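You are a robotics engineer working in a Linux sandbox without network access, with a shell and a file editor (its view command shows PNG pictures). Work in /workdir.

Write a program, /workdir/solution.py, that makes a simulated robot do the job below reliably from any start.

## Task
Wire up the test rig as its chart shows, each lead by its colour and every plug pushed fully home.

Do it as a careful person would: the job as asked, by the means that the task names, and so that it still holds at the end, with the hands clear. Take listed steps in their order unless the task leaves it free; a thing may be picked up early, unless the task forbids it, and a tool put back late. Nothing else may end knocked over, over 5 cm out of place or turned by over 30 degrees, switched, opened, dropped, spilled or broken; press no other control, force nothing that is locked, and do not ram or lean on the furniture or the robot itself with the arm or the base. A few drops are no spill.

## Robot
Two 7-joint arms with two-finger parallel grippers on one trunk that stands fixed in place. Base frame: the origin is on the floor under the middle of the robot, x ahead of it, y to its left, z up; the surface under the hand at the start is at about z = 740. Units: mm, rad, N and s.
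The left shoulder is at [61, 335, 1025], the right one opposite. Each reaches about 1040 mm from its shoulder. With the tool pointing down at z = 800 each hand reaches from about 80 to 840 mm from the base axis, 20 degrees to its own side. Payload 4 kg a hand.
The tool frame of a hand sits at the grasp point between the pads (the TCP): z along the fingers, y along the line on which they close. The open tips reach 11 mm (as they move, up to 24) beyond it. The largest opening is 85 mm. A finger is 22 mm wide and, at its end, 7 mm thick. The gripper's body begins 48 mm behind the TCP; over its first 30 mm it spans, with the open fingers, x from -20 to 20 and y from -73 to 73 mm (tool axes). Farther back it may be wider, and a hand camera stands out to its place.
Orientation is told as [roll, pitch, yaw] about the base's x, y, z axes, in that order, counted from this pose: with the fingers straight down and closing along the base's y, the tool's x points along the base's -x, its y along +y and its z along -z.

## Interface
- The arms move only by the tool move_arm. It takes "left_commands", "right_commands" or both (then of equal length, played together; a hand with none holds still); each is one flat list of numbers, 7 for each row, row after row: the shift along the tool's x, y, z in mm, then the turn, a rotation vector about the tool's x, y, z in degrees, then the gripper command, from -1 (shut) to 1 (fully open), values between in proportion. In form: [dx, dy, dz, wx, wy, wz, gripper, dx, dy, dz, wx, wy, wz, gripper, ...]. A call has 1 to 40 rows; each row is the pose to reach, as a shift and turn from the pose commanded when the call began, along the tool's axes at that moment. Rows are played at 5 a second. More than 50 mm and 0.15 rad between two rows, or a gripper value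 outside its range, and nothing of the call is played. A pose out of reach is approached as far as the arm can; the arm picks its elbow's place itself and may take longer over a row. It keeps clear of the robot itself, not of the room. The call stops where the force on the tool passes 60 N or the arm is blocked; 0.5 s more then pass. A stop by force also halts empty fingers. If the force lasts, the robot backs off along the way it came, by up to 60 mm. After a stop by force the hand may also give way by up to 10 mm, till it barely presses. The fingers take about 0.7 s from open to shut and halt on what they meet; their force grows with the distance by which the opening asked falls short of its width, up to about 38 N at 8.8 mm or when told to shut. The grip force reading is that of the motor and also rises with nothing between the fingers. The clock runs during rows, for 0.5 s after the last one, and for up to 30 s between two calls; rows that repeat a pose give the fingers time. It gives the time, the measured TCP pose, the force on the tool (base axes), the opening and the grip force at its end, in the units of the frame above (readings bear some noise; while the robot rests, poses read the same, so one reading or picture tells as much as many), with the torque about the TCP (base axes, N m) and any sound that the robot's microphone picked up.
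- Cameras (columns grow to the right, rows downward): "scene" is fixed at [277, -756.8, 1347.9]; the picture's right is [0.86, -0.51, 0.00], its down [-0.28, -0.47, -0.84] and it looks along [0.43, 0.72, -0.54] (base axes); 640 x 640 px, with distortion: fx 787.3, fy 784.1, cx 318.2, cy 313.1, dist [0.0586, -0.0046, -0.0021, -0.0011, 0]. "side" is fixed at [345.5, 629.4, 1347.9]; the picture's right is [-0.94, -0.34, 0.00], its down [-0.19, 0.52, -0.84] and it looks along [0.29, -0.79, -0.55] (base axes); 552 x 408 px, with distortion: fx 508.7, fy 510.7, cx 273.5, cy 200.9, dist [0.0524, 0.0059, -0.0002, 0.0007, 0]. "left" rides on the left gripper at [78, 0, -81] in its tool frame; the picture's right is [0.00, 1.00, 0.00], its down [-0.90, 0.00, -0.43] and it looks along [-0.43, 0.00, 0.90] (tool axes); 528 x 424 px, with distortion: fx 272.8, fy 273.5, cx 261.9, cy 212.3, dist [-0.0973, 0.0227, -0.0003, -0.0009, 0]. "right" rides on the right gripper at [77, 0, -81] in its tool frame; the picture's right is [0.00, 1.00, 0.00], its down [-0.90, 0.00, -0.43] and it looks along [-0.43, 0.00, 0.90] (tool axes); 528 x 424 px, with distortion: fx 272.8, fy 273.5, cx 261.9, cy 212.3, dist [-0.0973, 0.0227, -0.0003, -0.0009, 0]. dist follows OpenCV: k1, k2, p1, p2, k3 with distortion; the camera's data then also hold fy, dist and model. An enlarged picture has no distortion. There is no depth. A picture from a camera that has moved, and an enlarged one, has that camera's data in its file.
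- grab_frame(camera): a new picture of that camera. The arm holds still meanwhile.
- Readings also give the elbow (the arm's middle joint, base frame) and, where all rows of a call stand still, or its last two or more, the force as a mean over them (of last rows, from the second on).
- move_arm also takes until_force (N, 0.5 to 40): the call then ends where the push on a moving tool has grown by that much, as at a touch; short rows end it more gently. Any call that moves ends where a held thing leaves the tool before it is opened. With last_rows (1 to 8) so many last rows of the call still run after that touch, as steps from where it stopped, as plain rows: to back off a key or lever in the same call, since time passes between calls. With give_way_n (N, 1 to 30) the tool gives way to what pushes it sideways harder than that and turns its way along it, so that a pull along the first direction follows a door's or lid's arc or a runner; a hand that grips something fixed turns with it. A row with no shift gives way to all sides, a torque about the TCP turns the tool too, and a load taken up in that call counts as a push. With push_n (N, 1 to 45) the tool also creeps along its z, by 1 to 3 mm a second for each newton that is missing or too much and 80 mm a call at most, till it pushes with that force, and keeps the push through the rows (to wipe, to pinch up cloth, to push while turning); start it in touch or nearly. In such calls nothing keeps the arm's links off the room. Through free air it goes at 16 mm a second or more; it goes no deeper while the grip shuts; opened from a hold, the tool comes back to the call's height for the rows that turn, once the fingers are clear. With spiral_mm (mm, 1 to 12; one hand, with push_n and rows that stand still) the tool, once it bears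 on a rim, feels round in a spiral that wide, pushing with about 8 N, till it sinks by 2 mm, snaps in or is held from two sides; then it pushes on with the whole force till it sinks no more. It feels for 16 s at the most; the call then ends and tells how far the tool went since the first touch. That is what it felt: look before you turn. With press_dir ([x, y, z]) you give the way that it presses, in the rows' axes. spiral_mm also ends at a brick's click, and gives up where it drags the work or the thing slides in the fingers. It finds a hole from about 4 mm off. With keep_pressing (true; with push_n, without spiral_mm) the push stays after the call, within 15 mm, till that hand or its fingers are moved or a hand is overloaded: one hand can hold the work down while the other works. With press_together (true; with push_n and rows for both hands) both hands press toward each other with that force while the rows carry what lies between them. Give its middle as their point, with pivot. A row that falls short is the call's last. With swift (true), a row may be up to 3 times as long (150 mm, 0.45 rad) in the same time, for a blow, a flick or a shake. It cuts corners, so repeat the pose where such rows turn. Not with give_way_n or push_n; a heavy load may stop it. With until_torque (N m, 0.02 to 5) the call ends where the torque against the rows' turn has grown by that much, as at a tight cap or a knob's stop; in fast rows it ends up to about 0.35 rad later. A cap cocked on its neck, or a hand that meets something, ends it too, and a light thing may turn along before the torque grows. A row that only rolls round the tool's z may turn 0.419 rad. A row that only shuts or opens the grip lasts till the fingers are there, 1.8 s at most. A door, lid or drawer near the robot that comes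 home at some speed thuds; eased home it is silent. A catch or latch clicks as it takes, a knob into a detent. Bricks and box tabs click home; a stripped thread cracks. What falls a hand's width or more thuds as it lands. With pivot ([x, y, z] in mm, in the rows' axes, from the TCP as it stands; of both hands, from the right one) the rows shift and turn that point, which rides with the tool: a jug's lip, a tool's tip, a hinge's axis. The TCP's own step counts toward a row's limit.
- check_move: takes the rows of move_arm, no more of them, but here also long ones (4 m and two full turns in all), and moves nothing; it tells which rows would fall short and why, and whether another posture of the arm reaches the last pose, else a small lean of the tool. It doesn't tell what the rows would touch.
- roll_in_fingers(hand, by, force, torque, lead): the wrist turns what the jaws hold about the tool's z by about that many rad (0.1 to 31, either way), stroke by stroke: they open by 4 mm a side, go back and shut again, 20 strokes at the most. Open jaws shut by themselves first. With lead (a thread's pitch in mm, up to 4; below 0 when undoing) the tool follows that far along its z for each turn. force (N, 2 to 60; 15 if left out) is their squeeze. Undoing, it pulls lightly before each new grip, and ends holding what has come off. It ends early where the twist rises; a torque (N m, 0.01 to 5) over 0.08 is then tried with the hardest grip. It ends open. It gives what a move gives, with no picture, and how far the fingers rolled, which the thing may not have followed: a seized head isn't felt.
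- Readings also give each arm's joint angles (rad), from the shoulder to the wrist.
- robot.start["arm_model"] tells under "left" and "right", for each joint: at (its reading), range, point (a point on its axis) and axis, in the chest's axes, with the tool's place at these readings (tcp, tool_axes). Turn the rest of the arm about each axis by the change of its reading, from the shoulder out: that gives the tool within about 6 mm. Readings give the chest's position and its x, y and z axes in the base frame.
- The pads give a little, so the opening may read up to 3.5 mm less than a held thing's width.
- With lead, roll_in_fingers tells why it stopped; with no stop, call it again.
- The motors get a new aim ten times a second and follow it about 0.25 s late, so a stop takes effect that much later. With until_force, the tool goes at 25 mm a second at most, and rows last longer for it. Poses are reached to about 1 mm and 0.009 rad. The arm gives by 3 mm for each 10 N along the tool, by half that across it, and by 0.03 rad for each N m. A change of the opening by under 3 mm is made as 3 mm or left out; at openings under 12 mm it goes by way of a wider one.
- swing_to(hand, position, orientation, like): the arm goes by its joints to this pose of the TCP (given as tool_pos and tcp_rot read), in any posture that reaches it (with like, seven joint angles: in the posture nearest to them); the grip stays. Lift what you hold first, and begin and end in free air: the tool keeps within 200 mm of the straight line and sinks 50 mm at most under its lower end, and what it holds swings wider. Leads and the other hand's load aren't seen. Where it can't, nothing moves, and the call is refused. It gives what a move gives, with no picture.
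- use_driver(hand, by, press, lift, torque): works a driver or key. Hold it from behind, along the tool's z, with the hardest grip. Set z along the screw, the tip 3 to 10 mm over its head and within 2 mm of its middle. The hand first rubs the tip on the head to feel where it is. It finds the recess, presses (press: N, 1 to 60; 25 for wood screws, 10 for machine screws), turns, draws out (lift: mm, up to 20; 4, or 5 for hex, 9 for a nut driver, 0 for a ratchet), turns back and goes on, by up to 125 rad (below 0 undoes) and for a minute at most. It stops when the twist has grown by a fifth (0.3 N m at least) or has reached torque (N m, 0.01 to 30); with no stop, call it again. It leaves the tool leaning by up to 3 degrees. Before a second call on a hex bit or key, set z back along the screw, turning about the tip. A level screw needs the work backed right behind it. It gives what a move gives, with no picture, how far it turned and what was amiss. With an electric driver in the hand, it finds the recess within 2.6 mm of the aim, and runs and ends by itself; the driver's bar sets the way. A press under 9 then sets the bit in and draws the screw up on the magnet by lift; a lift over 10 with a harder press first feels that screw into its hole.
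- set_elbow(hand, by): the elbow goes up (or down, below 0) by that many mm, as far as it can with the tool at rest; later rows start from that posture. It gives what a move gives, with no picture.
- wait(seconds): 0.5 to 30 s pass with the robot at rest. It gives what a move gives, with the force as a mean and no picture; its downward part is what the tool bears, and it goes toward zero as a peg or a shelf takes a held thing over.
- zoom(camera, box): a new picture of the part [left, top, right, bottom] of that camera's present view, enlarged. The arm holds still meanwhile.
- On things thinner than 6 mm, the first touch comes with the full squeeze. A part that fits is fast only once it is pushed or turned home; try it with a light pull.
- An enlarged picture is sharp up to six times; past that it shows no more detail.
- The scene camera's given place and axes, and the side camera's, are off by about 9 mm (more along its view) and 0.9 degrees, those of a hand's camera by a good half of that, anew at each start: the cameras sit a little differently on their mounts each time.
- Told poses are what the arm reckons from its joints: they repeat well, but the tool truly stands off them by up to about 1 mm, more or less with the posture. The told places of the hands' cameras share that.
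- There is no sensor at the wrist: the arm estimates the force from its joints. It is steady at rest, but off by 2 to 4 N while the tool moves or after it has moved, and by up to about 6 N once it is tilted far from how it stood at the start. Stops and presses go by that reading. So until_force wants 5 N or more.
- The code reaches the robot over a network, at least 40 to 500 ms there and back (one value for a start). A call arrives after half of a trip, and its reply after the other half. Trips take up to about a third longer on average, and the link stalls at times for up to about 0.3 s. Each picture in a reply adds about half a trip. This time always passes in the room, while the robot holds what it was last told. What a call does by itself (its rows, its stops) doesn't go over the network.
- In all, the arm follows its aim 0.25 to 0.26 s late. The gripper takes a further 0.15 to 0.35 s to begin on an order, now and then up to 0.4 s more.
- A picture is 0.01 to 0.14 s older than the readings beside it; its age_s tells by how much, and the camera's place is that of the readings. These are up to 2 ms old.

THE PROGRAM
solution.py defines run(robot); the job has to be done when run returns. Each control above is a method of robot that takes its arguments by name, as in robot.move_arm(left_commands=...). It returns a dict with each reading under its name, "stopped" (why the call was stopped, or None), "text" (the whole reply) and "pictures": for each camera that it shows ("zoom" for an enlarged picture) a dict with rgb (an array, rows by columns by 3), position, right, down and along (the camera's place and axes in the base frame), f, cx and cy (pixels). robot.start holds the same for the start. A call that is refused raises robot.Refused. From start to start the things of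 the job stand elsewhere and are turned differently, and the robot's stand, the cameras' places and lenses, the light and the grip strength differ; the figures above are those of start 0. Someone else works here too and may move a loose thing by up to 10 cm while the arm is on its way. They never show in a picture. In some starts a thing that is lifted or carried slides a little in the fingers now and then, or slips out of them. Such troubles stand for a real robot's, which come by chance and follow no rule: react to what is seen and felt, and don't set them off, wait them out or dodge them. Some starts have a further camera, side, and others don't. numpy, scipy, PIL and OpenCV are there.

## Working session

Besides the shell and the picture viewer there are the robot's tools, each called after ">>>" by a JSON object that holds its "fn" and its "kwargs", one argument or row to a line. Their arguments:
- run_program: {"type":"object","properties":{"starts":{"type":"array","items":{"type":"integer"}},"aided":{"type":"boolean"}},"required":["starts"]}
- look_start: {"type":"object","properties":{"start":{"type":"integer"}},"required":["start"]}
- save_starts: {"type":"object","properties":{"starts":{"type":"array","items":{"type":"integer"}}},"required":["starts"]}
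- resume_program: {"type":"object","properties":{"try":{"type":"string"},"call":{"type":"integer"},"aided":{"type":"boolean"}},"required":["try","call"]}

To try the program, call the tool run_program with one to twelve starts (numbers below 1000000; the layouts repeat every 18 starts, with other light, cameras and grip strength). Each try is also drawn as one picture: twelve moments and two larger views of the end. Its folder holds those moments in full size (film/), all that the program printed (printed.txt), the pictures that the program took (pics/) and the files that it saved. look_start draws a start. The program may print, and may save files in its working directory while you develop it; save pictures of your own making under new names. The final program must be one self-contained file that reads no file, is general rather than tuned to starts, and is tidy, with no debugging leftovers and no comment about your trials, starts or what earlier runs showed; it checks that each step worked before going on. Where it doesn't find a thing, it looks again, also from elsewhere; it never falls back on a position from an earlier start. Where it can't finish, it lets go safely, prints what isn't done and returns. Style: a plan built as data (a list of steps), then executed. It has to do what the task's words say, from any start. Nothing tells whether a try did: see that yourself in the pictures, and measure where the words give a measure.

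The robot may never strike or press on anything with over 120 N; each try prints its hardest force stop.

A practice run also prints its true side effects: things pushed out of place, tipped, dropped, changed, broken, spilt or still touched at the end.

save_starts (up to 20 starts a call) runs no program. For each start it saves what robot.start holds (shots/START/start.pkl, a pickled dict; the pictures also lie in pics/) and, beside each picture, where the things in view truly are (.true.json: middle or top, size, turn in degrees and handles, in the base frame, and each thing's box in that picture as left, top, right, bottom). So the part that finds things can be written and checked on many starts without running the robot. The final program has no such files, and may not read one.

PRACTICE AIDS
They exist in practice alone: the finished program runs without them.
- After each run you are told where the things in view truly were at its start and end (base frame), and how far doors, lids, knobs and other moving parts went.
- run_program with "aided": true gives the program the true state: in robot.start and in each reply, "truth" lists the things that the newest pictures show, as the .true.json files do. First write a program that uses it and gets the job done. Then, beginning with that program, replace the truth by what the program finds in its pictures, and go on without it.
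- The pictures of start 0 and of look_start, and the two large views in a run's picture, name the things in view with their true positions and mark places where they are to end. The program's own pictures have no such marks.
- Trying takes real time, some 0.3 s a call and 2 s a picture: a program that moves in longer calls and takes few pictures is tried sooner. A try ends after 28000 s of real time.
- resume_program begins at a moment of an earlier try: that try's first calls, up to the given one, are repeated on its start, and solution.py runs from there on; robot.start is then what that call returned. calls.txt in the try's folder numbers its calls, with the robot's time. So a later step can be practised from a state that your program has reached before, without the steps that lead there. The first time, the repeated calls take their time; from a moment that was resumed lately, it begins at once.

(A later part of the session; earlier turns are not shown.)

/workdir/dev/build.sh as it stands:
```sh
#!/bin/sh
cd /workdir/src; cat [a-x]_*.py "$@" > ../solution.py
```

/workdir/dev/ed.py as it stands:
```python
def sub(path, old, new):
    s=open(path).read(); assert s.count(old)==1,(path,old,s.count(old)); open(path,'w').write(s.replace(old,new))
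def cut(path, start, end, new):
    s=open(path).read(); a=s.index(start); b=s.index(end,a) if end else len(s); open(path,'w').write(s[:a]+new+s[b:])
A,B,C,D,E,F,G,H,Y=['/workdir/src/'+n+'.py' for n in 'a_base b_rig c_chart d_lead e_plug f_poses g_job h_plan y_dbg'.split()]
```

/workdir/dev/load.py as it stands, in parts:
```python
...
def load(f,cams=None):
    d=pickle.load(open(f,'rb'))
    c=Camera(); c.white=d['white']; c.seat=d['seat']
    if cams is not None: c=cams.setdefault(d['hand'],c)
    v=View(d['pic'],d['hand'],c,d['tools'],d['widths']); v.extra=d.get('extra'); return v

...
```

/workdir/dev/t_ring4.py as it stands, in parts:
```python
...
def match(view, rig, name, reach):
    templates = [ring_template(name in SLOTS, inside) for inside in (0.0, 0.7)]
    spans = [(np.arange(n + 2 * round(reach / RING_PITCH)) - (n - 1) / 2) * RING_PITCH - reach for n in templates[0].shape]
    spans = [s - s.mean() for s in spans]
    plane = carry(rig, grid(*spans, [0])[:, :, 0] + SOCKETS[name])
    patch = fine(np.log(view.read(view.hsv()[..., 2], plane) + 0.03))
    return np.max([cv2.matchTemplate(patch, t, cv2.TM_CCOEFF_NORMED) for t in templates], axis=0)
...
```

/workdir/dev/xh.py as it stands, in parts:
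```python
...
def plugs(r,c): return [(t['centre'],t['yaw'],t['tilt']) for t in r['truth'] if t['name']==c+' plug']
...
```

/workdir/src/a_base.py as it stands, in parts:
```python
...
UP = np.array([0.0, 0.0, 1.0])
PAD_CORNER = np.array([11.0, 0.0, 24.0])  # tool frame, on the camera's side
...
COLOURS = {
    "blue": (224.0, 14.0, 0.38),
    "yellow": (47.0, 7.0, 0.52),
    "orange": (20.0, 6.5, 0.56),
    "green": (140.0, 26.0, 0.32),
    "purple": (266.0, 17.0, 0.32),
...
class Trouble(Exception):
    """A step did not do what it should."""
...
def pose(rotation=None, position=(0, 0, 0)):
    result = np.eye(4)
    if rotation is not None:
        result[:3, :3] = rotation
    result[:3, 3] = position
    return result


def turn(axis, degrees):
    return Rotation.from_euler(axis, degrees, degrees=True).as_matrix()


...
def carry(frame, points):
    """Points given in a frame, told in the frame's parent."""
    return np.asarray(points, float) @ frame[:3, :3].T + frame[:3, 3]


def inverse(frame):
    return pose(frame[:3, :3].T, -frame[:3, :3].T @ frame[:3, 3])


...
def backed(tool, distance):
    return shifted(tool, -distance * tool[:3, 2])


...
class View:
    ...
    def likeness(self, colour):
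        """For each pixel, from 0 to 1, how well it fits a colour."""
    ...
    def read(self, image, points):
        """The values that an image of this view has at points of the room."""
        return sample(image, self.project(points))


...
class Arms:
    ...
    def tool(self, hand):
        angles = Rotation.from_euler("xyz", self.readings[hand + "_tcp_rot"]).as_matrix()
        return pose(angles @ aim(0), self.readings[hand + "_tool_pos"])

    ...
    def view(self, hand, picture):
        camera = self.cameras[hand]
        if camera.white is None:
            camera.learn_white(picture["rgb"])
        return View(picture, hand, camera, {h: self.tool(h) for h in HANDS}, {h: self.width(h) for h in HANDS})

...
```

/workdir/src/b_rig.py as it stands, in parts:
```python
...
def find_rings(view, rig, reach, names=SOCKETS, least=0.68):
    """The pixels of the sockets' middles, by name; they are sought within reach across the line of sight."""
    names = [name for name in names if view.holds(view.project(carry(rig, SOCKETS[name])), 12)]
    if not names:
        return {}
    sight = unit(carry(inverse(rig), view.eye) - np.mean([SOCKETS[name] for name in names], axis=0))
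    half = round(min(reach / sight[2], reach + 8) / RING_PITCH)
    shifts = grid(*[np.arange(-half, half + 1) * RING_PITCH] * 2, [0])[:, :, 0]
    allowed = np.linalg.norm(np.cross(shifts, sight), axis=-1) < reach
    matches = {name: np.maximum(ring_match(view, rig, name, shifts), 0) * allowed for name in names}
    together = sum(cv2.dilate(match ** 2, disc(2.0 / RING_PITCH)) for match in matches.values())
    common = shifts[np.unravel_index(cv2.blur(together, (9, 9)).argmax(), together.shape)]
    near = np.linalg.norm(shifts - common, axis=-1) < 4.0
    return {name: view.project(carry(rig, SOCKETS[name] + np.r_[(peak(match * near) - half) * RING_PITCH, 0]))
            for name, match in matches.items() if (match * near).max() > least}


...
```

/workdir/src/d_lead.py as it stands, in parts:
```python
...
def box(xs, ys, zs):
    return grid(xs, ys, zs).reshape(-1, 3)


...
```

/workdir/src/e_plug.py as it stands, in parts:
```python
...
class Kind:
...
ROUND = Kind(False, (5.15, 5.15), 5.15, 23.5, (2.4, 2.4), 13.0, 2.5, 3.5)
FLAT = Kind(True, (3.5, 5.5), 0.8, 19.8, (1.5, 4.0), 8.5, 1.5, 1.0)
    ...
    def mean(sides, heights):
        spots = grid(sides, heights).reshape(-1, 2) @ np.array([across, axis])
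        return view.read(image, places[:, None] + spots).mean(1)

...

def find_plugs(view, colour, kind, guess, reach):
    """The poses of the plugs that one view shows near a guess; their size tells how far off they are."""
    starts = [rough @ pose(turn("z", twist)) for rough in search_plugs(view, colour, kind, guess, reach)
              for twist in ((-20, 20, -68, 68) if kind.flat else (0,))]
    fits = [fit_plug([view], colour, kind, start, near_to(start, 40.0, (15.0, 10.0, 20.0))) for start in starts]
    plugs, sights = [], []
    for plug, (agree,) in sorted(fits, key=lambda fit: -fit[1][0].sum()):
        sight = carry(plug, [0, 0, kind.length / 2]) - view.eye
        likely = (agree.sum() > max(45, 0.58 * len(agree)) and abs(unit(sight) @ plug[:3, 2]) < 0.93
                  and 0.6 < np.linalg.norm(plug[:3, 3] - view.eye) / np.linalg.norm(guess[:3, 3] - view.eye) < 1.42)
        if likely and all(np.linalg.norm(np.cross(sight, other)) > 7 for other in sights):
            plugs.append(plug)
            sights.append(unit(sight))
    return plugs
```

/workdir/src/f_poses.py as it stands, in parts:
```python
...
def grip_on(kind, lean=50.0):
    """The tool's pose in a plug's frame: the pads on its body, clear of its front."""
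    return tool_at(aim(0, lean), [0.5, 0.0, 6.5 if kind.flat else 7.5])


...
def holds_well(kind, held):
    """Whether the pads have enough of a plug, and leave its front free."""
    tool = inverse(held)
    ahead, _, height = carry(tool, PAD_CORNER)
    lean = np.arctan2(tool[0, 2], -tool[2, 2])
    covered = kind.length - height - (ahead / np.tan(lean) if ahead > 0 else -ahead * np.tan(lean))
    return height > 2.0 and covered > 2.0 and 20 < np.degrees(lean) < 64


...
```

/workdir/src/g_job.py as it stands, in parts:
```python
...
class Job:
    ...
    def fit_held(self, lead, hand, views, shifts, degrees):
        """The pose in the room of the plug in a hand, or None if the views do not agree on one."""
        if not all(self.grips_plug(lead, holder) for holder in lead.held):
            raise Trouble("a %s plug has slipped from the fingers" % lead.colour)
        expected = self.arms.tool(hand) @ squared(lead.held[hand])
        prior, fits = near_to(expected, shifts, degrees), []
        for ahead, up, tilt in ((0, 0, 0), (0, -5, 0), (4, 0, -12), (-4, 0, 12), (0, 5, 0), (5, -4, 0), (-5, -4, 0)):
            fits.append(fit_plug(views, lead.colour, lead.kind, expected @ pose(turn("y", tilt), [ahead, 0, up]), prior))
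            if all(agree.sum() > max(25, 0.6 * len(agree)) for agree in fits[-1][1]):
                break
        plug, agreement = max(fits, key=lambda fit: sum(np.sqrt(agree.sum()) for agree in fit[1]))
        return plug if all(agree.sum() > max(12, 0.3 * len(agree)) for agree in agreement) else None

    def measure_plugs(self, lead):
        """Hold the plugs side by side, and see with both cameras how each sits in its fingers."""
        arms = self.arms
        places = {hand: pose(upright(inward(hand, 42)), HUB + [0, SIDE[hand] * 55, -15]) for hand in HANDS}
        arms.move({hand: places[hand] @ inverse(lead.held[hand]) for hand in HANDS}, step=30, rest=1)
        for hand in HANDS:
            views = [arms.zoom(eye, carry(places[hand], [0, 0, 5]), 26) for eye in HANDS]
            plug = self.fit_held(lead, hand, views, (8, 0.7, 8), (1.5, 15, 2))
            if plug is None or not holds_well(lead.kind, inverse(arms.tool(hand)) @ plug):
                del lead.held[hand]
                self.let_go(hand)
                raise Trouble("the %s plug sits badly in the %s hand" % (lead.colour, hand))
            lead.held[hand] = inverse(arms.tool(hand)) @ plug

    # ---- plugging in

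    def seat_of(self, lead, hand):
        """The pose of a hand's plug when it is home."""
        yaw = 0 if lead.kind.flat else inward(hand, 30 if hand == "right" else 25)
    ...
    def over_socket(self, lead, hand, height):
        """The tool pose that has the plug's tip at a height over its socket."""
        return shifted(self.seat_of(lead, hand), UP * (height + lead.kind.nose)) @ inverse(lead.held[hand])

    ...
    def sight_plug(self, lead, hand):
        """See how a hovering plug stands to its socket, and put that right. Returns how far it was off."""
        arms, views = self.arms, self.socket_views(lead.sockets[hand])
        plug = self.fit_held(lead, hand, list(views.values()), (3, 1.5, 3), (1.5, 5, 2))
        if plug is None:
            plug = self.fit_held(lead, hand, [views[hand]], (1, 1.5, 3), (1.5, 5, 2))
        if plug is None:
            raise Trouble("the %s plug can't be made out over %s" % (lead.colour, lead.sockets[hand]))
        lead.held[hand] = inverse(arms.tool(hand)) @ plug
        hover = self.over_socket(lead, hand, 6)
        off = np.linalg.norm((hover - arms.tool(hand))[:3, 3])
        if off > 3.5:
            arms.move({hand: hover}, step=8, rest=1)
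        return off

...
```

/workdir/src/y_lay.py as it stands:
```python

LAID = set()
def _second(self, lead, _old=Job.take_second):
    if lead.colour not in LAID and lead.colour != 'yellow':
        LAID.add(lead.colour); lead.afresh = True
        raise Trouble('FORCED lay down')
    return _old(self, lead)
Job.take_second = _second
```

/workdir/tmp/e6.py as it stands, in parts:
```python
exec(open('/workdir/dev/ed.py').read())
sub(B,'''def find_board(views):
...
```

View /workdir/tmp/m.png

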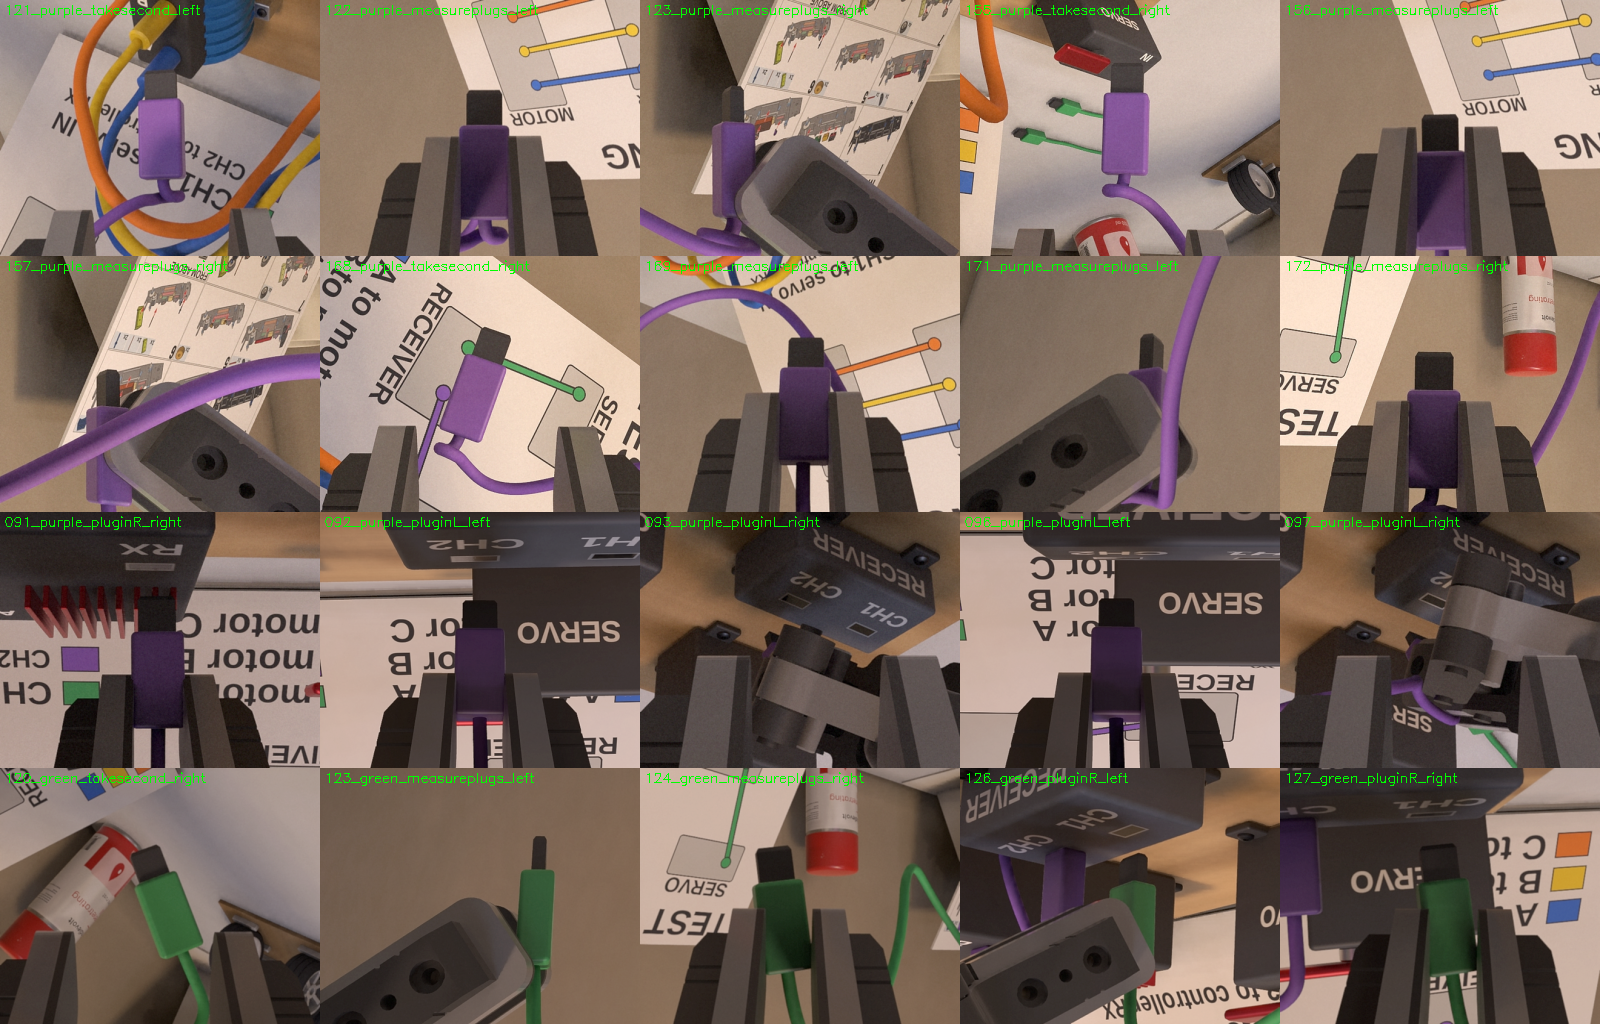

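```bash
cd /workdir && python3 - <<'EOF'
exec(open('/workdir/dev/ed.py').read())
sub(E, '''def find_plugs(view, colour, kind, guess, reach):
''', '''def wrong_way_round(view, colour, kind, plug):
    """Whether a view shows the cord where the plug's nose should be."""
    beyond = box([0], [0], np.arange(3, 7))
    behind, ahead = (view.read(view.likeness(COLOURS[colour]), carry(plug, points)).mean()
                     for points in (beyond + kind.length * UP, -beyond))
    return ahead - behind > 0.5


def find_plugs(view, colour, kind, guess, reach):
''')
sub(E, """            plugs.append(plug)
""", """            reverse = pose(turn("x", 180), kind.length * UP)
            plugs.append(plug @ reverse if wrong_way_round(view, colour, kind, plug) else plug)
""")
sub(G, """        return plug if all(agree.sum() > max(12, 0.3 * len(agree)) for agree in agreement) else None
""", """        if all(wrong_way_round(view, lead.colour, lead.kind, plug) for view in views):
            return None
        return plug if all(agree.sum() > max(12, 0.3 * len(agree)) for agree in agreement) else None
""")
sub(G, "[views[hand]], (1, 1.5, 3), (1.5, 5, 2))", "[views[hand]], (0.25, 1.5, 1.0), (1.5, 0.7, 2))")
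sub(G, """        lead.held[hand] = inverse(arms.tool(hand)) @ plug
        hover = self.over_socket(lead, hand, 6)
""", """        lead.held[hand] = inverse(arms.tool(hand)) @ plug
        if carry(inverse(lead.held[hand]), PAD_CORNER)[2] < 0:
            lead.afresh = True
            raise Trouble("the %s plug has slid back between the fingers" % lead.colour)
        hover = self.over_socket(lead, hand, 6)
""")
sub(B, "min(reach / sight[2], reach + 8)", "min(reach / max(sight[2], 0.1), reach + 8)")
EOF
dev/build.sh; cat dev/load.py
python3 - <<'EOF'
import glob,re,numpy as np
# covered distribution against press results
rows=[]
for f in sorted(glob.glob('/workdir/runs/0[123]*/log.txt')):
    L=open(f).read().splitlines(); col=None; last=None
    for l in L:
        m=re.match(r'\[.*\] (\w+) (\w+)',l)
        if m: step,col=m[1],m[2]
        m=re.match(r'\s+held (\w+) corner \[(.*?)\] lean ([\d.]+)',l)
        if m:
            x,y,z=map(float,m[2].split()); lean=np.radians(float(m[3])); ln=19.8 if col in('green','purple') else 23.5
            last=(ln-z-(x/np.tan(lean) if x>0 else -x*np.tan(lean)),x,z,float(m[3]),col,f[14:27])
        if 'pressed' in l and last: rows.append(('True' in l,)+last)
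ok=np.array([r[1] for r in rows if r[0]]); print(len(ok),np.percentile(ok,[0,1,2,5,50]))
print([(round(r[1],1),r[2],r[4],r[5]) for r in rows if r[0] and r[1]<7])
print([(round(r[1],1),r[5],r[6]) for r in rows if not r[0]])
EOF
```

```text
import sys,pickle,glob,os; sys.path.insert(0,'/workdir/src')
import numpy as np
np.set_printoptions(precision=2,suppress=True,linewidth=200)
for f in sorted(glob.glob('/workdir/src/[a-x]_*.py')): exec(compile(open(f).read(),f,'exec'))
def load(f,cams=None):
    d=pickle.load(open(f,'rb'))
    c=Camera(); c.white=d['white']; c.seat=d['seat']
    if cams is not None: c=cams.setdefault(d['hand'],c)
    v=View(d['pic'],d['hand'],c,d['tools'],d['widths']); v.extra=d.get('extra'); return v

import json
def pic(f, cams):
    """A picture of a run's pics/ folder."""
    j=json.load(open(f[:-4]+'.json')); j['rgb']=cv2.imread(f)[:,:,::-1].copy()
    hand='left' if 'left' in os.path.basename(f) else 'right'; c=cams.setdefault(hand,Camera())
    if c.white is None: c.learn_white(j['rgb'])
    return View(j,hand,c,{},{})
160 [ 5.88736977  7.10132066  9.0632318  10.40509697 15.02049305]
[(np.float64(6.8), -3.9, 62.2, '11'), (np.float64(5.9), -7.6, 52.8, '10')]
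[(np.float64(8.9), '11', '022_start5/lo'), (np.float64(7.8), '11', '022_start5/lo'), (np.float64(7.3), '11', '022_start5/lo'), (np.float64(13.4), '11', '031_start1200'), (np.float64(5.9), '11', '033_start1069'), (np.float64(5.4), '11', '033_start1069'), (np.float64(5.4), '11', '033_start1069'), (np.float64(5.6), '11', '033_start1069'), (np.float64(5.3), '11', '033_start1069'), (np.float64(5.3), '11', '033_start1069'), (np.float64(5.2), '11', '033_start1069'), (np.float64(5.1), '11', '033_start1069'), (np.float64(5.1), '11', '033_start1069'), (np.float64(4.9), '11', '033_start1069'), (np.float64(4.5), '11', '033_start1069'), (np.float64(4.2), '11', '033_start1069'), (np.float64(4.4), '11', '033_start1069'), (np.float64(4.8), '11', '033_start1069'), (np.float64(13.2), '10', '033_start1200'), (np.float64(26.0), '10', '033_start1200'), (np.float64(27.3), '10', '033_start1200')]
```

```bash
cd /workdir && python3 - <<'EOF'
import glob,re,numpy as np
rows=[]
for f in sorted(glob.glob('/workdir/runs/0[123]*/log.txt')):
    L=open(f).read().splitlines(); col=step=None; last={}
    for l in L:
        m=re.match(r'\[[^\]]*\] (\w+) (\w+) \[(.*?)\]',l)
        if m: step,col,hand=m[1],m[2],m[3].strip("'")
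        m=re.match(r'\s+held (\w+) corner \[(.*?)\] lean ([\d.]+)',l)
        if m and step=='measure_plugs':
            x,y,z=map(float,m[2].split()); lean=np.radians(float(m[3])); ln=19.8 if col in('green','purple') else 23.5
            last[m[1]]=(round(float(ln-z-(x/np.tan(lean) if x>0 else -x*np.tan(lean))),1),x,z,float(m[3]),col,f[14:27])
        if 'pressed' in l and hand in last: rows.append(('True' in l,)+last.pop(hand))
print(len(rows),[r for r in rows if r[1]<7.5 or not r[0]])
EOF
cat > dev/t_flip.py <<'EOF'
exec(open('/workdir/dev/load.py').read())
import multiprocessing as mp
def one(f):
    v=load(f); c=v.extra['colour']; kind=FLAT if c in('green','purple') else ROUND
    tool=v.tools[v.hand]; guess=backed(tool,-40)@inverse(grip_on(kind))
    r=[]
    global wrong_way_round
    old=wrong_way_round
    def w(view,colour,kind,plug):
        beyond = box([0], [0], np.arange(3, 7))
        b,a=(view.read(view.likeness(COLOURS[colour]), carry(plug, p)).mean() for p in (beyond + kind.length * UP, -beyond))
        r.append(round(float(a-b),2)); return False
    wrong_way_round=w
    try: find_plugs(v,c,kind,guess,25)
    finally: wrong_way_round=old
    return f[14:],r
fs=sorted(glob.glob('/workdir/runs/03[13]*/*_take*.pkl'))
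with mp.Pool(8) as p: R=p.map(one,fs)
a=np.array([x for f,r in R for x in r]); print(len(fs),len(a),np.histogram(a,np.arange(-1.01,1.2,.2))[0])
print([(f,r) for f,r in R if r and max(r)>0])
EOF
time python3 dev/t_flip.py
```

```text
163 [(True, 7.2, -2.2, 8.3, 62.8, 'purple', '022_start3/lo'), (True, 6.8, -2.9, 9.0, 54.1, 'green', '022_start3/lo'), (False, 2.3, -4.3, 9.2, 62.5, 'green', '022_start5/lo'), (True, 6.9, -5.3, 11.3, 44.8, 'orange', '022_start6/lo'), (False, 10.8, -2.4, 5.9, 52.5, 'green', '031_start1200'), (True, 4.2, -6.0, 8.0, 51.6, 'purple', '033_start1069'), (False, 3.1, -8.7, 4.1, 55.4, 'green', '033_start1069'), (False, 2.7, -9.8, 4.7, 51.7, 'green', '033_start1069'), (True, 7.0, -3.2, 7.7, 57.8, 'green', '033_start1151'), (False, 10.0, -4.7, 4.9, 46.1, 'purple', '033_start1200')]
417 402 [337  20  25   9   0   8   0   0   0   0   3]
[('033_start1200/092_purple_takesecond_left.pkl', [1.0]), ('033_start1200/093_purple_takesecond_left.pkl', [1.0]), ('033_start1200/094_purple_takesecond_left.pkl', [1.0])]
real	1m1.267s
user	1m59.093s
sys	0m1.786s
```

```bash
cd /workdir && python3 - <<'EOF'
exec(open('/workdir/dev/ed.py').read())
sub(F, "covered > 2.0", "covered > 3.8")
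EOF
dev/build.sh y_dbg.py y_lay.py
```

```text
(no output)
```

>>> {"fn": "run_program", "kwargs": {
  "starts": [1130,1200,1069,1090,1111,1029]
}}

```text
start 1130: the program ran to its end; ended at 762 s after 571 calls; force stops 0; side effects: none; picture: runs/034_start1130/film.png
truly, at the start (base frame, mm): blue lead middle [743.0, -455.0, 743.0]; blue plug middle [713.0, -383.0, 745.0], turned 7.0 degrees; blue plug middle [755.0, -378.0, 745.0], turned 7.0 degrees; yellow lead middle [616.0, -449.0, 743.0]; yellow plug middle [614.0, -370.0, 745.0], turned -14.0 degrees; yellow plug middle [655.0, -380.0, 745.0], turned -14.0 degrees; orange lead middle [440.0, -334.0, 743.0]; orange plug middle [396.0, -269.0, 745.0], turned 18.0 degrees; orange plug middle [436.0, -256.0, 745.0], turned 18.0 degrees; green lead middle [735.0, 127.0, 742.0]; green plug middle [679.0, 79.0, 743.0], turned -32.0 degrees; green plug middle [715.0, 56.0, 743.0], turned -32.0 degrees; purple lead middle [445.0, 73.0, 742.0]; purple plug middle [461.0, 1.0, 743.0], turned 28.0 degrees; purple plug middle [498.0, 21.0, 743.0], turned 28.0 degrees; car wheel middle [690.0, 371.0, 774.0], turned -90.0 degrees
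truly, at the end (base frame, mm): blue lead middle [644.0, -181.0, 880.0]; blue plug middle [643.0, -234.0, 823.0], turned 9.0 degrees; blue plug middle [643.0, -145.0, 793.0], turned 51.0 degrees; yellow lead middle [617.0, -181.0, 880.0]; yellow plug middle [615.0, -234.0, 824.0], turned 6.0 degrees; yellow plug middle [615.0, -145.0, 794.0], turned 53.0 degrees; orange lead middle [589.0, -183.0, 880.0]; orange plug middle [587.0, -234.0, 824.0], turned 13.0 degrees; orange plug middle [587.0, -145.0, 794.0], turned 55.0 degrees; green lead middle [633.0, 41.0, 807.0]; green plug middle [655.0, 22.0, 808.0], turned 91.0 degrees; green plug middle [580.0, 6.0, 778.0], turned 90.0 degrees; purple lead middle [574.0, -59.0, 854.0]; purple plug middle [593.0, -91.0, 794.0], turned 90.0 degrees; purple plug middle [580.0, -24.0, 778.0], turned 89.0 degrees; motor heatsink middle [510.0, 400.0, 749.0], turned -90.0 degrees
done: all leads are plugged in as the chart shows
SETBACKS
  4
  72s takefirst: FORCED lay down
  326s takefirst: FORCED lay down
  476s takefirst: FORCED lay down
  630s takefirst: FORCED lay down
HOME [2, 2, 2, 2, 2] lag [0.8 1.5 4. ]

start 1200: the program ran to its end; ended at 1580 s after 1254 calls; force stops 3, the hardest at 60 N; side effects: none; picture: runs/034_start1200/film.png
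truly, at the start (base frame, mm): blue lead middle [721.0, -309.0, 743.0]; blue plug middle [679.0, -243.0, 745.0], turned 18.0 degrees; blue plug middle [719.0, -230.0, 745.0], turned 18.0 degrees; yellow lead middle [503.0, -171.0, 743.0]; yellow plug middle [477.0, -97.0, 745.0], turned 4.0 degrees; yellow plug middle [519.0, -94.0, 745.0], turned 4.0 degrees; orange lead middle [502.0, -306.0, 743.0]; orange plug middle [505.0, -229.0, 748.0], turned -18.0 degrees; orange plug middle [547.0, -241.0, 745.0], turned -20.0 degrees; green lead middle [780.0, 302.0, 742.0]; green plug middle [756.0, 232.0, 743.0], turned -2.0 degrees; green plug middle [798.0, 231.0, 743.0], turned -2.0 degrees; purple lead middle [512.0, 300.0, 742.0]; purple plug middle [499.0, 228.0, 743.0], turned 6.0 degrees; purple plug middle [541.0, 232.0, 743.0], turned 6.0 degrees; wiring chart middle [855.0, -32.0, 873.0], turned -92.0 degrees
truly, at the end (base frame, mm): blue lead middle [633.0, -34.0, 879.0]; blue plug middle [643.0, 5.0, 794.0], turned 4.0 degrees; blue plug middle [643.0, -84.0, 824.0], turned -61.0 degrees; yellow lead middle [617.0, -31.0, 880.0]; yellow plug middle [615.0, -84.0, 824.0], turned 19.0 degrees; yellow plug middle [615.0, 5.0, 794.0], turned 65.0 degrees; orange lead middle [575.0, -34.0, 877.0]; orange plug middle [587.0, 5.0, 794.0], turned 14.0 degrees; orange plug middle [587.0, -84.0, 824.0], turned -54.0 degrees; green lead middle [632.0, 191.0, 807.0]; green plug middle [655.0, 172.0, 808.0], turned 90.0 degrees; green plug middle [580.0, 156.0, 778.0], turned 89.0 degrees; purple lead middle [570.0, 151.0, 821.0]; purple plug middle [592.0, 61.0, 795.0], turned 89.0 degrees; purple plug middle [557.0, 232.0, 753.0], turned 67.0 degrees; motor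 heatsink middle [510.0, 550.0, 749.0], turned -90.0 degrees
done: all leads are plugged in as the chart shows
SETBACKS
  17
  58s takefirst: FORCED lay down
  90s pickup: the fingers met something over the blue cord
  331s takefirst: FORCED lay down
  363s pickup: the fingers met something over the orange cord
  508s takefirst: FORCED lay down
  714s pluginL: the purple plug does not go into receiver CH2
  770s pluginL: the left hand fell short of its aim
  775s pluginL: the purple plug has slid back between the fingers
HOME [2, 2, 2, 2, 2] lag [0.8 1.3 6.5]

start 1069: the program ran to its end; ended at 1011 s after 845 calls; force stops 0; side effects: none; picture: runs/034_start1069/film.png
truly, at the start (base frame, mm): blue lead middle [752.0, -362.0, 743.0]; blue plug middle [753.0, -284.0, 745.0], turned -16.0 degrees; blue plug middle [793.0, -296.0, 745.0], turned -16.0 degrees; yellow lead middle [492.0, -306.0, 743.0]; yellow plug middle [471.0, -231.0, 745.0], turned 0.0 degrees; yellow plug middle [513.0, -231.0, 745.0], turned 1.0 degrees; orange lead middle [492.0, -378.0, 745.0]; orange plug middle [451.0, -310.0, 745.0], turned 16.0 degrees; orange plug middle [494.0, -301.0, 745.0], turned 13.0 degrees; green lead middle [639.0, 254.0, 742.0]; green plug middle [635.0, 180.0, 743.0], turned 14.0 degrees; green plug middle [675.0, 190.0, 743.0], turned 14.0 degrees; purple lead middle [410.0, 143.0, 742.0]; purple plug middle [429.0, 71.0, 743.0], turned 31.0 degrees; purple plug middle [465.0, 93.0, 743.0], turned 31.0 degrees
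truly, at the end (base frame, mm): blue lead middle [631.0, -134.0, 878.0]; blue plug middle [643.0, -95.0, 793.0], turned -4.0 degrees; blue plug middle [643.0, -184.0, 824.0], turned -51.0 degrees; yellow lead middle [617.0, -132.0, 880.0]; yellow plug middle [615.0, -184.0, 824.0], turned 3.0 degrees; yellow plug middle [615.0, -95.0, 793.0], turned 53.0 degrees; orange lead middle [575.0, -133.0, 879.0]; orange plug middle [587.0, -95.0, 794.0], turned -25.0 degrees; orange plug middle [587.0, -184.0, 824.0], turned -50.0 degrees; green lead middle [625.0, 41.0, 853.0]; green plug middle [655.0, 72.0, 808.0], turned -90.0 degrees; green plug middle [580.0, 56.0, 778.0], turned -89.0 degrees; purple lead middle [578.0, 69.0, 776.0]; purple plug middle [592.0, -34.0, 796.0], turned 94.0 degrees; purple plug middle [640.0, 115.0, 746.0], turned 62.0 degrees; motor heatsink middle [510.0, 450.0, 749.0], turned -90.0 degrees
not done: purple lead at receiver CH2, purple lead at controller RX
SETBACKS
  20
  62s takefirst: FORCED lay down
  139s pickup: the blue lead is not in sight
  236s pickup: the orange lead is in the way of the yellow one
  357s pickup: the fingers met something over the orange cord
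  395s takefirst: FORCED lay down
  545s takefirst: FORCED lay down
  689s takefirst: FORCED lay down
  820s inspect: not every plug is home
HOME [2, 2, 2, 0, 2] lag [0.8 1.3 7.1]

start 1090: the program ran to its end; ended at 718 s after 581 calls; force stops 0; side effects: none; picture: runs/034_start1090/film.png
truly, at the start (base frame, mm): blue lead middle [771.0, -268.0, 743.0]; blue plug middle [793.0, -193.0, 745.0], turned -32.0 degrees; blue plug middle [829.0, -215.0, 745.0], turned -32.0 degrees; yellow lead middle [627.0, -291.0, 743.0]; yellow plug middle [657.0, -218.0, 745.0], turned -38.0 degrees; yellow plug middle [690.0, -244.0, 745.0], turned -38.0 degrees; orange lead middle [529.0, -167.0, 743.0]; orange plug middle [471.0, -115.0, 745.0], turned 32.0 degrees; orange plug middle [506.0, -92.0, 745.0], turned 32.0 degrees; green lead middle [659.0, 289.0, 742.0]; green plug middle [687.0, 221.0, 743.0], turned 39.0 degrees; green plug middle [719.0, 247.0, 743.0], turned 39.0 degrees; purple lead middle [524.0, 201.0, 742.0]; purple plug middle [527.0, 127.0, 743.0], turned 18.0 degrees; purple plug middle [566.0, 140.0, 743.0], turned 18.0 degrees
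truly, at the end (base frame, mm): blue lead middle [694.0, -31.0, 880.0]; blue plug middle [693.0, -84.0, 824.0], turned 13.0 degrees; blue plug middle [693.0, 5.0, 793.0], turned 60.0 degrees; yellow lead middle [666.0, -32.0, 880.0]; yellow plug middle [665.0, -84.0, 823.0], turned 17.0 degrees; yellow plug middle [665.0, 5.0, 793.0], turned 59.0 degrees; orange lead middle [639.0, -31.0, 880.0]; orange plug middle [637.0, -84.0, 824.0], turned 11.0 degrees; orange plug middle [637.0, 5.0, 793.0], turned 55.0 degrees; green lead middle [681.0, 128.0, 825.0]; green plug middle [630.0, 156.0, 778.0], turned 90.0 degrees; green plug middle [705.0, 172.0, 808.0], turned 90.0 degrees; purple lead middle [624.0, 91.0, 854.0]; purple plug middle [643.0, 59.0, 794.0], turned 90.0 degrees; purple plug middle [630.0, 126.0, 778.0], turned 88.0 degrees; motor heatsink middle [560.0, 550.0, 749.0], turned -90.0 degrees
done: all leads are plugged in as the chart shows
SETBACKS
  5
  52s takefirst: FORCED lay down
  263s takefirst: FORCED lay down
  408s takefirst: FORCED lay down
  554s takefirst: FORCED lay down
  601s pickup: the fingers did not get the green cord
HOME [2, 2, 2, 2, 2] lag [0.8 1.4 2.4]

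start 1111: the program ran to its end; ended at 826 s after 660 calls; force stops 0; side effects: none; picture: runs/034_start1111/film.png
truly, at the start (base frame, mm): blue lead middle [804.0, -363.0, 743.0]; blue plug middle [779.0, -289.0, 745.0], turned 3.0 degrees; blue plug middle [821.0, -287.0, 745.0], turned 4.0 degrees; yellow lead middle [717.0, -407.0, 743.0]; yellow plug middle [698.0, -331.0, 745.0], turned -2.0 degrees; yellow plug middle [740.0, -333.0, 745.0], turned -1.0 degrees; orange lead middle [623.0, -260.0, 755.0]; orange plug middle [575.0, -204.0, 746.0], turned 29.0 degrees; orange plug middle [611.0, -183.0, 746.0], turned 29.0 degrees; green lead middle [797.0, 219.0, 742.0]; green plug middle [743.0, 167.0, 743.0], turned -29.0 degrees; green plug middle [780.0, 146.0, 743.0], turned -29.0 degrees; purple lead middle [575.0, 140.0, 742.0]; purple plug middle [583.0, 66.0, 743.0], turned 22.0 degrees; purple plug middle [620.0, 82.0, 743.0], turned 21.0 degrees
truly, at the end (base frame, mm): blue lead middle [734.0, -134.0, 879.0]; blue plug middle [743.0, -95.0, 794.0], turned -5.0 degrees; blue plug middle [743.0, -184.0, 824.0], turned -49.0 degrees; yellow lead middle [716.0, -131.0, 880.0]; yellow plug middle [715.0, -184.0, 824.0], turned 10.0 degrees; yellow plug middle [715.0, -95.0, 794.0], turned 57.0 degrees; orange lead middle [671.0, -129.0, 877.0]; orange plug middle [687.0, -184.0, 823.0], turned -24.0 degrees; orange plug middle [687.0, -95.0, 794.0], turned 49.0 degrees; green lead middle [733.0, 91.0, 806.0]; green plug middle [755.0, 72.0, 808.0], turned 90.0 degrees; green plug middle [680.0, 57.0, 778.0], turned 91.0 degrees; purple lead middle [677.0, -8.0, 855.0]; purple plug middle [693.0, -41.0, 794.0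], turned 91.0 degrees; purple plug middle [680.0, 27.0, 778.0], turned 90.0 degrees; motor heatsink middle [610.0, 450.0, 749.0], turned -90.0 degrees
done: all leads are plugged in as the chart shows
SETBACKS
  13
  56s takefirst: FORCED lay down
  321s takefirst: FORCED lay down
  329s laydown: the left hand fell short of its aim
  335s laydown: the left hand fell short of its aim
  342s laydown: the left hand fell short of its aim
  345s laydown: the left hand fell short of its aim
  475s takefirst: FORCED lay down
  483s laydown: the right hand fell short of its aim
HOME [2, 2, 2, 2, 2] lag [  0.8   1.5 197.2]

start 1029: the program ran to its end; ended at 759 s after 655 calls; force stops 0; side effects: none; picture: runs/034_start1029/film.png
truly, at the start (base frame, mm): blue lead middle [786.0, -311.0, 743.0]; blue plug middle [809.0, -236.0, 745.0], turned -33.0 degrees; blue plug middle [844.0, -259.0, 745.0], turned -33.0 degrees; yellow lead middle [690.0, -301.0, 743.0]; yellow plug middle [662.0, -228.0, 745.0], turned 5.0 degrees; yellow plug middle [704.0, -224.0, 745.0], turned 5.0 degrees; orange lead middle [567.0, -316.0, 743.0]; orange plug middle [542.0, -241.0, 745.0], turned 3.0 degrees; orange plug middle [584.0, -239.0, 745.0], turned 3.0 degrees; green lead middle [688.0, 296.0, 742.0]; green plug middle [694.0, 222.0, 743.0], turned 22.0 degrees; green plug middle [733.0, 237.0, 743.0], turned 22.0 degrees; purple lead middle [564.0, 303.0, 742.0]; purple plug middle [548.0, 231.0, 743.0], turned 4.0 degrees; purple plug middle [590.0, 234.0, 743.0], turned 4.0 degrees; wiring chart middle [870.0, 53.0, 873.0], turned -90.0 degrees
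truly, at the end (base frame, mm): blue lead middle [685.0, -84.0, 879.0]; blue plug middle [693.0, -45.0, 794.0], turned -5.0 degrees; blue plug middle [693.0, -134.0, 824.0], turned -60.0 degrees; yellow lead middle [667.0, -82.0, 880.0]; yellow plug middle [665.0, -134.0, 824.0], turned 11.0 degrees; yellow plug middle [665.0, -45.0, 794.0], turned 63.0 degrees; orange lead middle [635.0, -82.0, 880.0]; orange plug middle [637.0, -134.0, 824.0], turned 127.0 degrees; orange plug middle [637.0, -45.0, 794.0], turned -176.0 degrees; green lead middle [665.0, 114.0, 802.0]; green plug middle [630.0, 106.0, 778.0], turned -89.0 degrees; green plug middle [705.0, 122.0, 808.0], turned -89.0 degrees; purple lead middle [596.0, 46.0, 824.0]; purple plug middle [643.0, 9.0, 794.0], turned 90.0 degrees; purple plug middle [630.0, 76.0, 779.0], turned 90.0 degrees; motor heatsink middle [560.0, 500.0, 749.0], turned -90.0 degrees
done: all leads are plugged in as the chart shows
SETBACKS
  6
  55s takefirst: FORCED lay down
  280s takefirst: FORCED lay down
  417s takefirst: FORCED lay down
  502s takesecond: the purple plug does not come to rest
  542s measureplugs: the purple plug sits badly in the left hand
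  636s takefirst: FORCED lay down
HOME [2, 2, 2, 2, 2] lag [0.8 1.3 3. ]
```

```bash
cd /workdir/runs && grep -E "^\[|setback|held |pressed|MOVE|standing|snapped|grip (left|right) 0|!" 034_start1200/log.txt | grep -v take_stock | sed -n '/^\[508/,$p' | cut -c1-170 | grep -v "stopped in row 1[01]" | head -150
```

```text
[508 s c349 p80] lay_down purple [] w 25.9 11.1
[526 s c357 p81] pick_up purple [] w 25.9 25.9
      ! c364 ["stopped in row 9 (right hand): the force on the tool changed by as much as was asked; the commanded pose now lies on the row's line, as far along as the to
    grip right 0 -> 1.1 corner [376.1 -36.  739.8]
[549 s c368 p83] take_first purple [] w 23.2 1.1
    grip left 0 -> 11.1 corner [ 557.7    1.9 1034.5]
[580 s c388 p90] take_second purple [] w 11.1 25.7
    grip right 0 -> 11.1 corner [556.8   3.5 904.7]
[596 s c396 p92] measure_plugs purple [] w 11.1 11.1
    held left corner [-1.2 -0.1  7.3] lean 62.7 agree ['55/69', '40/69'] err None
    held right corner [ 1.2 -0.1  6.9] lean 53.2 agree ['40/65', '61/74'] err None
[599 s c401 p96] plug_in purple ['right'] w 11.1 11.1
    held right corner [ 0.8 -0.3  6.4] lean 55.4 agree ['36/60', '51/70'] err None
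      ! c418 ['heard: snap']
    pressed True 11
[623 s c421 p99] plug_in purple ['left'] w 11.1 18.1
    held left corner [-0.7 -0.6  7.4] lean 65.2 agree ['61/80', '38/58'] err None
    pressed False 9
    held left corner [-0.3 -0.7  7.1] lean 71.8 agree ['65/82', '32/59'] err None
    pressed False 7
    held left corner [-0.6 -0.4  7.2] lean 77.4 agree ['58/68', '19/54'] err None
    pressed False 8
    held left corner [-0.4 -2.4  5.5] lean 63.9 agree ['62/83', '8/41'] err None
    held left corner [-0.5 -0.7  7.1] lean 71.7 agree ['59/81', '35/59'] err None
    held left corner [-1.3 -0.7  6.9] lean 76.2 agree ['51/68', '16/51'] err None
    pressed False 7
    held NONE ['66/84', '8/39']
    held left corner [-1.2 -2.7  4.5] lean 76.0 agree ['61/81'] err None
      ! c482 ['stopped in row 1 (left hand): the force on the tool passed its limit at 60 N (the readings are from after the stop); the commanded pose is now the measured
    pressed False 4
    held left corner [-0.8 -1.9  5.5] lean 57.4 agree ['60/84', '10/35'] err None
    held left corner [-1.2 -0.5  6.1] lean 71.4 agree ['57/69', '22/56'] err None
    held left corner [-1.1 -0.3  5.8] lean 74.1 agree ['43/65', '17/50'] err None
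    pressed False 8
    held left corner [-3.  -0.5  4.3] lean 74.0 agree ['52/58', '13/36'] err None
      ! c509 ['stopped in row 1 (left hand): the force on the tool passed its limit at 60 N (the readings are from after the stop); the commanded pose is now the measured
    pressed False 5
setback: the purple plug does not go into receiver CH2
[716 s c512 p121] plug_in purple ['left'] w 10.8 18.1
    held NONE ['51/57', '6/33']
    held left corner [-3.  -0.5  3.6] lean 73.9 agree ['51/57'] err None
    pressed False 7
    held NONE ['50/57', '4/32']
    held left corner [-2.9 -0.1  3.3] lean 73.8 agree ['48/55'] err None
    pressed False 9
    held NONE ['50/58', '3/35']
    held left corner [-2.9 -0.6  3.4] lean 73.7 agree ['47/54'] err None
      ! c550 ['stopped in row 1 (left hand): the force on the tool passed its limit at 60 N (the readings are from after the stop); the commanded pose is now the measured
    pressed False 9
    held NONE ['36/47', '6/18']
    held left corner [-2.9 -0.8  0.6] lean 73.8 agree ['28/48'] err None
    pressed False 8
    MOVE the left hand fell short of its aim plug_in 1599 [('left', array([-1.7,  0.3, -5.3]), 316, array([ 0.7,  1.1, -0.1,  2.3,  2.4,  1.6, -0.2]))]
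setback: the left hand fell short of its aim
[771 s c565 p129] plug_in purple ['left'] w 10.8 18.1
    held NONE ['45/68', '0/14']
    held left corner [-2.9 -1.9 -2.3] lean 73.8 agree ['34/69'] err None
setback: the purple plug has slid back between the fingers
[778 s c570 p131] lay_down purple [] w 10.8 18.1
[782 s c572 p131] unplug purple ['right'] w 25.9 18.1
    grip right 0 -> 11.1 corner [593.1  59.5 796.1]
      ! c580 ['heard: pop']
[800 s c581 p131] take_second purple [] w 25.9 11.1
    grip left 0 -> 11.1 corner [557.7  -6.1 919. ]
[830 s c596 p135] measure_plugs purple [] w 11.1 10.8
    held left corner [ 1.8 -0.4  6.6] lean 53.7 agree ['54/73', '39/62'] err None
    held right corner [ 0.6 -0.   6.5] lean 49.5 agree ['38/63', '58/71'] err None
[833 s c601 p139] plug_in purple ['right'] w 11.1 10.8
    held right corner [ 0.8 -0.1  6.3] lean 50.4 agree ['36/60', '48/71'] err None
      ! c615 ['heard: snap']
    pressed True 8
[853 s c618 p142] plug_in purple ['left'] w 11.1 18.1
    held left corner [ 2.2 -1.1  6.6] lean 52.7 agree ['63/90', '42/59'] err None
      ! c630 ['heard: snap']
    pressed True 8
[871 s c633 p144] pick_up green [] w 18.1 18.1
      ! c634 ['heard: pop']
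    grip left 0 -> 1.6 corner [785.7 354.  741. ]
[891 s c643 p146] take_first green [] w 1.6 24.0
    grip right 0 -> 10.8 corner [ 557.7   -4.3 1018.8]
setback: FORCED lay down
[906 s c652 p148] lay_down green [] w 26.5 10.8
[925 s c660 p149] pick_up green [] w 26.5 25.9
    grip right 0 -> 1.6 corner [388.2 -57.7 740. ]
[945 s c670 p151] take_first green [] w 23.2 1.1
    grip left 0 -> 10.8 corner [ 544.9    2.9 1004.2]
[963 s c680 p153] take_second green [] w 10.8 26.5
    grip right 0 -> 11.1 corner [545.9  41.1 904.6]
[984 s c691 p157] measure_plugs green [] w 10.8 11.1
    held left corner [0.9 0.1 6.5] lean 55.8 agree ['54/71', '41/63'] err None
    held right corner [-2.4  0.3  4.5] lean 55.7 agree ['39/62', '45/58'] err None
[989 s c696 p161] plug_in green ['right'] w 11.1 11.1
    held right corner [-3.2 -0.6  3.9] lean 59.7 agree ['27/53', '37/56'] err None
    held right corner [-2.9 -0.6  4.3] lean 58.8 agree ['27/52', '37/58'] err None
      ! c717 ['heard: snap']
    pressed True 11
[1018 s c720 p166] plug_in green ['left'] w 11.1 18.1
    held left corner [ 0.4 -0.4  6.2] lean 53.3 agree ['26/83', '15/71'] err None
      ! c736 ['heard: snap']
    pressed True 11
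[1041 s c739 p168] inspect  [] w 18.1 18.1
    standing left ['pr 1.2', 'gl 0.0', 'gr -0.8']
    standing right ['pr 2.0', 'gl -0.3', 'gr 0.0']
    standing left ['bl -0.2', 'br 0.1', 'yl 0.3', 'yr -0.0', 'ol 0.0', 'or -0.3']
    standing right ['bl -0.8', 'br -0.8', 'yl 0.1', 'yr -0.1', 'ol 0.3', 'or 0.5']
    standing left ['pr 0.7', 'gl 0.0', 'gr -0.9']
    standing right ['pr 1.3', 'gl -0.1', 'gr 0.0']
    standing left ['pr 1.0', 'gl -0.1', 'gr 0.0']
    standing right ['pr 1.3', 'gr -1.3']
setback: not every plug is home
[1056 s c751 p176] unplug purple ['right'] w 18.1 18.1
    grip right 0 -> 11.1 corner [593.1  59.8 797. ]
      ! c755 ['heard: pop']
[1068 s c756 p176] take_second purple [] w 18.1 11.1
    grip left 0 -> 11.1 corner [562.3  -5.  908. ]
[1089 s c769 p181] measure_plugs purple [] w 11.1 11.1
    held left corner [-0.3  0.2  5.9] lean 55.3 agree ['49/69', '31/66'] err None
    held right corner [1.4 0.3 6. ] lean 48.3 agree ['34/61', '59/72'] err None
[1092 s c774 p185] plug_in purple ['right'] w 11.1 11.1
    held right corner [ 1.4 -0.1  6.3] lean 48.6 agree ['36/61', '53/67'] err None
      ! c789 ['heard: snap']
    pressed True 9
[1114 s c792 p188] plug_in purple ['left'] w 11.1 18.1
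    held left corner [-0.3 -1.3  6.4] lean 57.7 agree ['64/87', '35/56'] err None
      ! c802 ['heard: snap']
    pressed True 6
[1129 s c805 p190] inspect  [] w 18.1 18.1
      ! c806 ['heard: pop']
    standing left ['pr 0.9', 'gl 0.0', 'gr -0.9']
    standing right ['pr 1.0', 'gl -0.5', 'gr 0.0']
    standing left ['bl 0.0', 'br -0.0', 'yl 0.3', 'yr -0.1', 'ol 0.1', 'or -0.3']
    standing right ['bl -0.7', 'br -0.8', 'yl 0.1', 'yr -0.1', 'ol 0.3', 'or 0.5']
    standing left ['pr 0.2', 'gl 0.0', 'gr -1.0']
    standing right ['pr 0.0', 'gl 4.5', 'gr -1.0']
    standing left ['pr 0.8', 'gl 0.0', 'gr -0.0']
    standing right ['pr 0.8', 'gr -0.8']
setback: not every plug is home
[1146 s c818 p198] unplug purple ['right'] w 18.1 18.1
    grip right 0 -> 11.1 corner [593.4  60.1 796.8]
      ! c826 ['heard: pop']
[1164 s c827 p198] take_second purple [] w 18.1 11.1
    grip left 0 -> 11.1 corner [563.9  -7.6 915.3]
[1185 s c840 p203] measure_plugs purple [] w 11.1 11.1
    held left corner [ 0.6 -0.2  6. ] lean 53.4 agree ['52/70', '29/61'] err None
    held right corner [1.3 0.4 6.2] lean 48.1 agree ['35/62', '59/72'] err None
[1188 s c845 p207] plug_in purple ['right'] w 11.1 11.1
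    held right corner [1.4 0.1 6.4] lean 48.9 agree ['38/62', '59/73'] err None
      ! c862 ['heard: snap']
    pressed True 11
[1212 s c865 p210] plug_in purple ['left'] w 10.8 18.1
```

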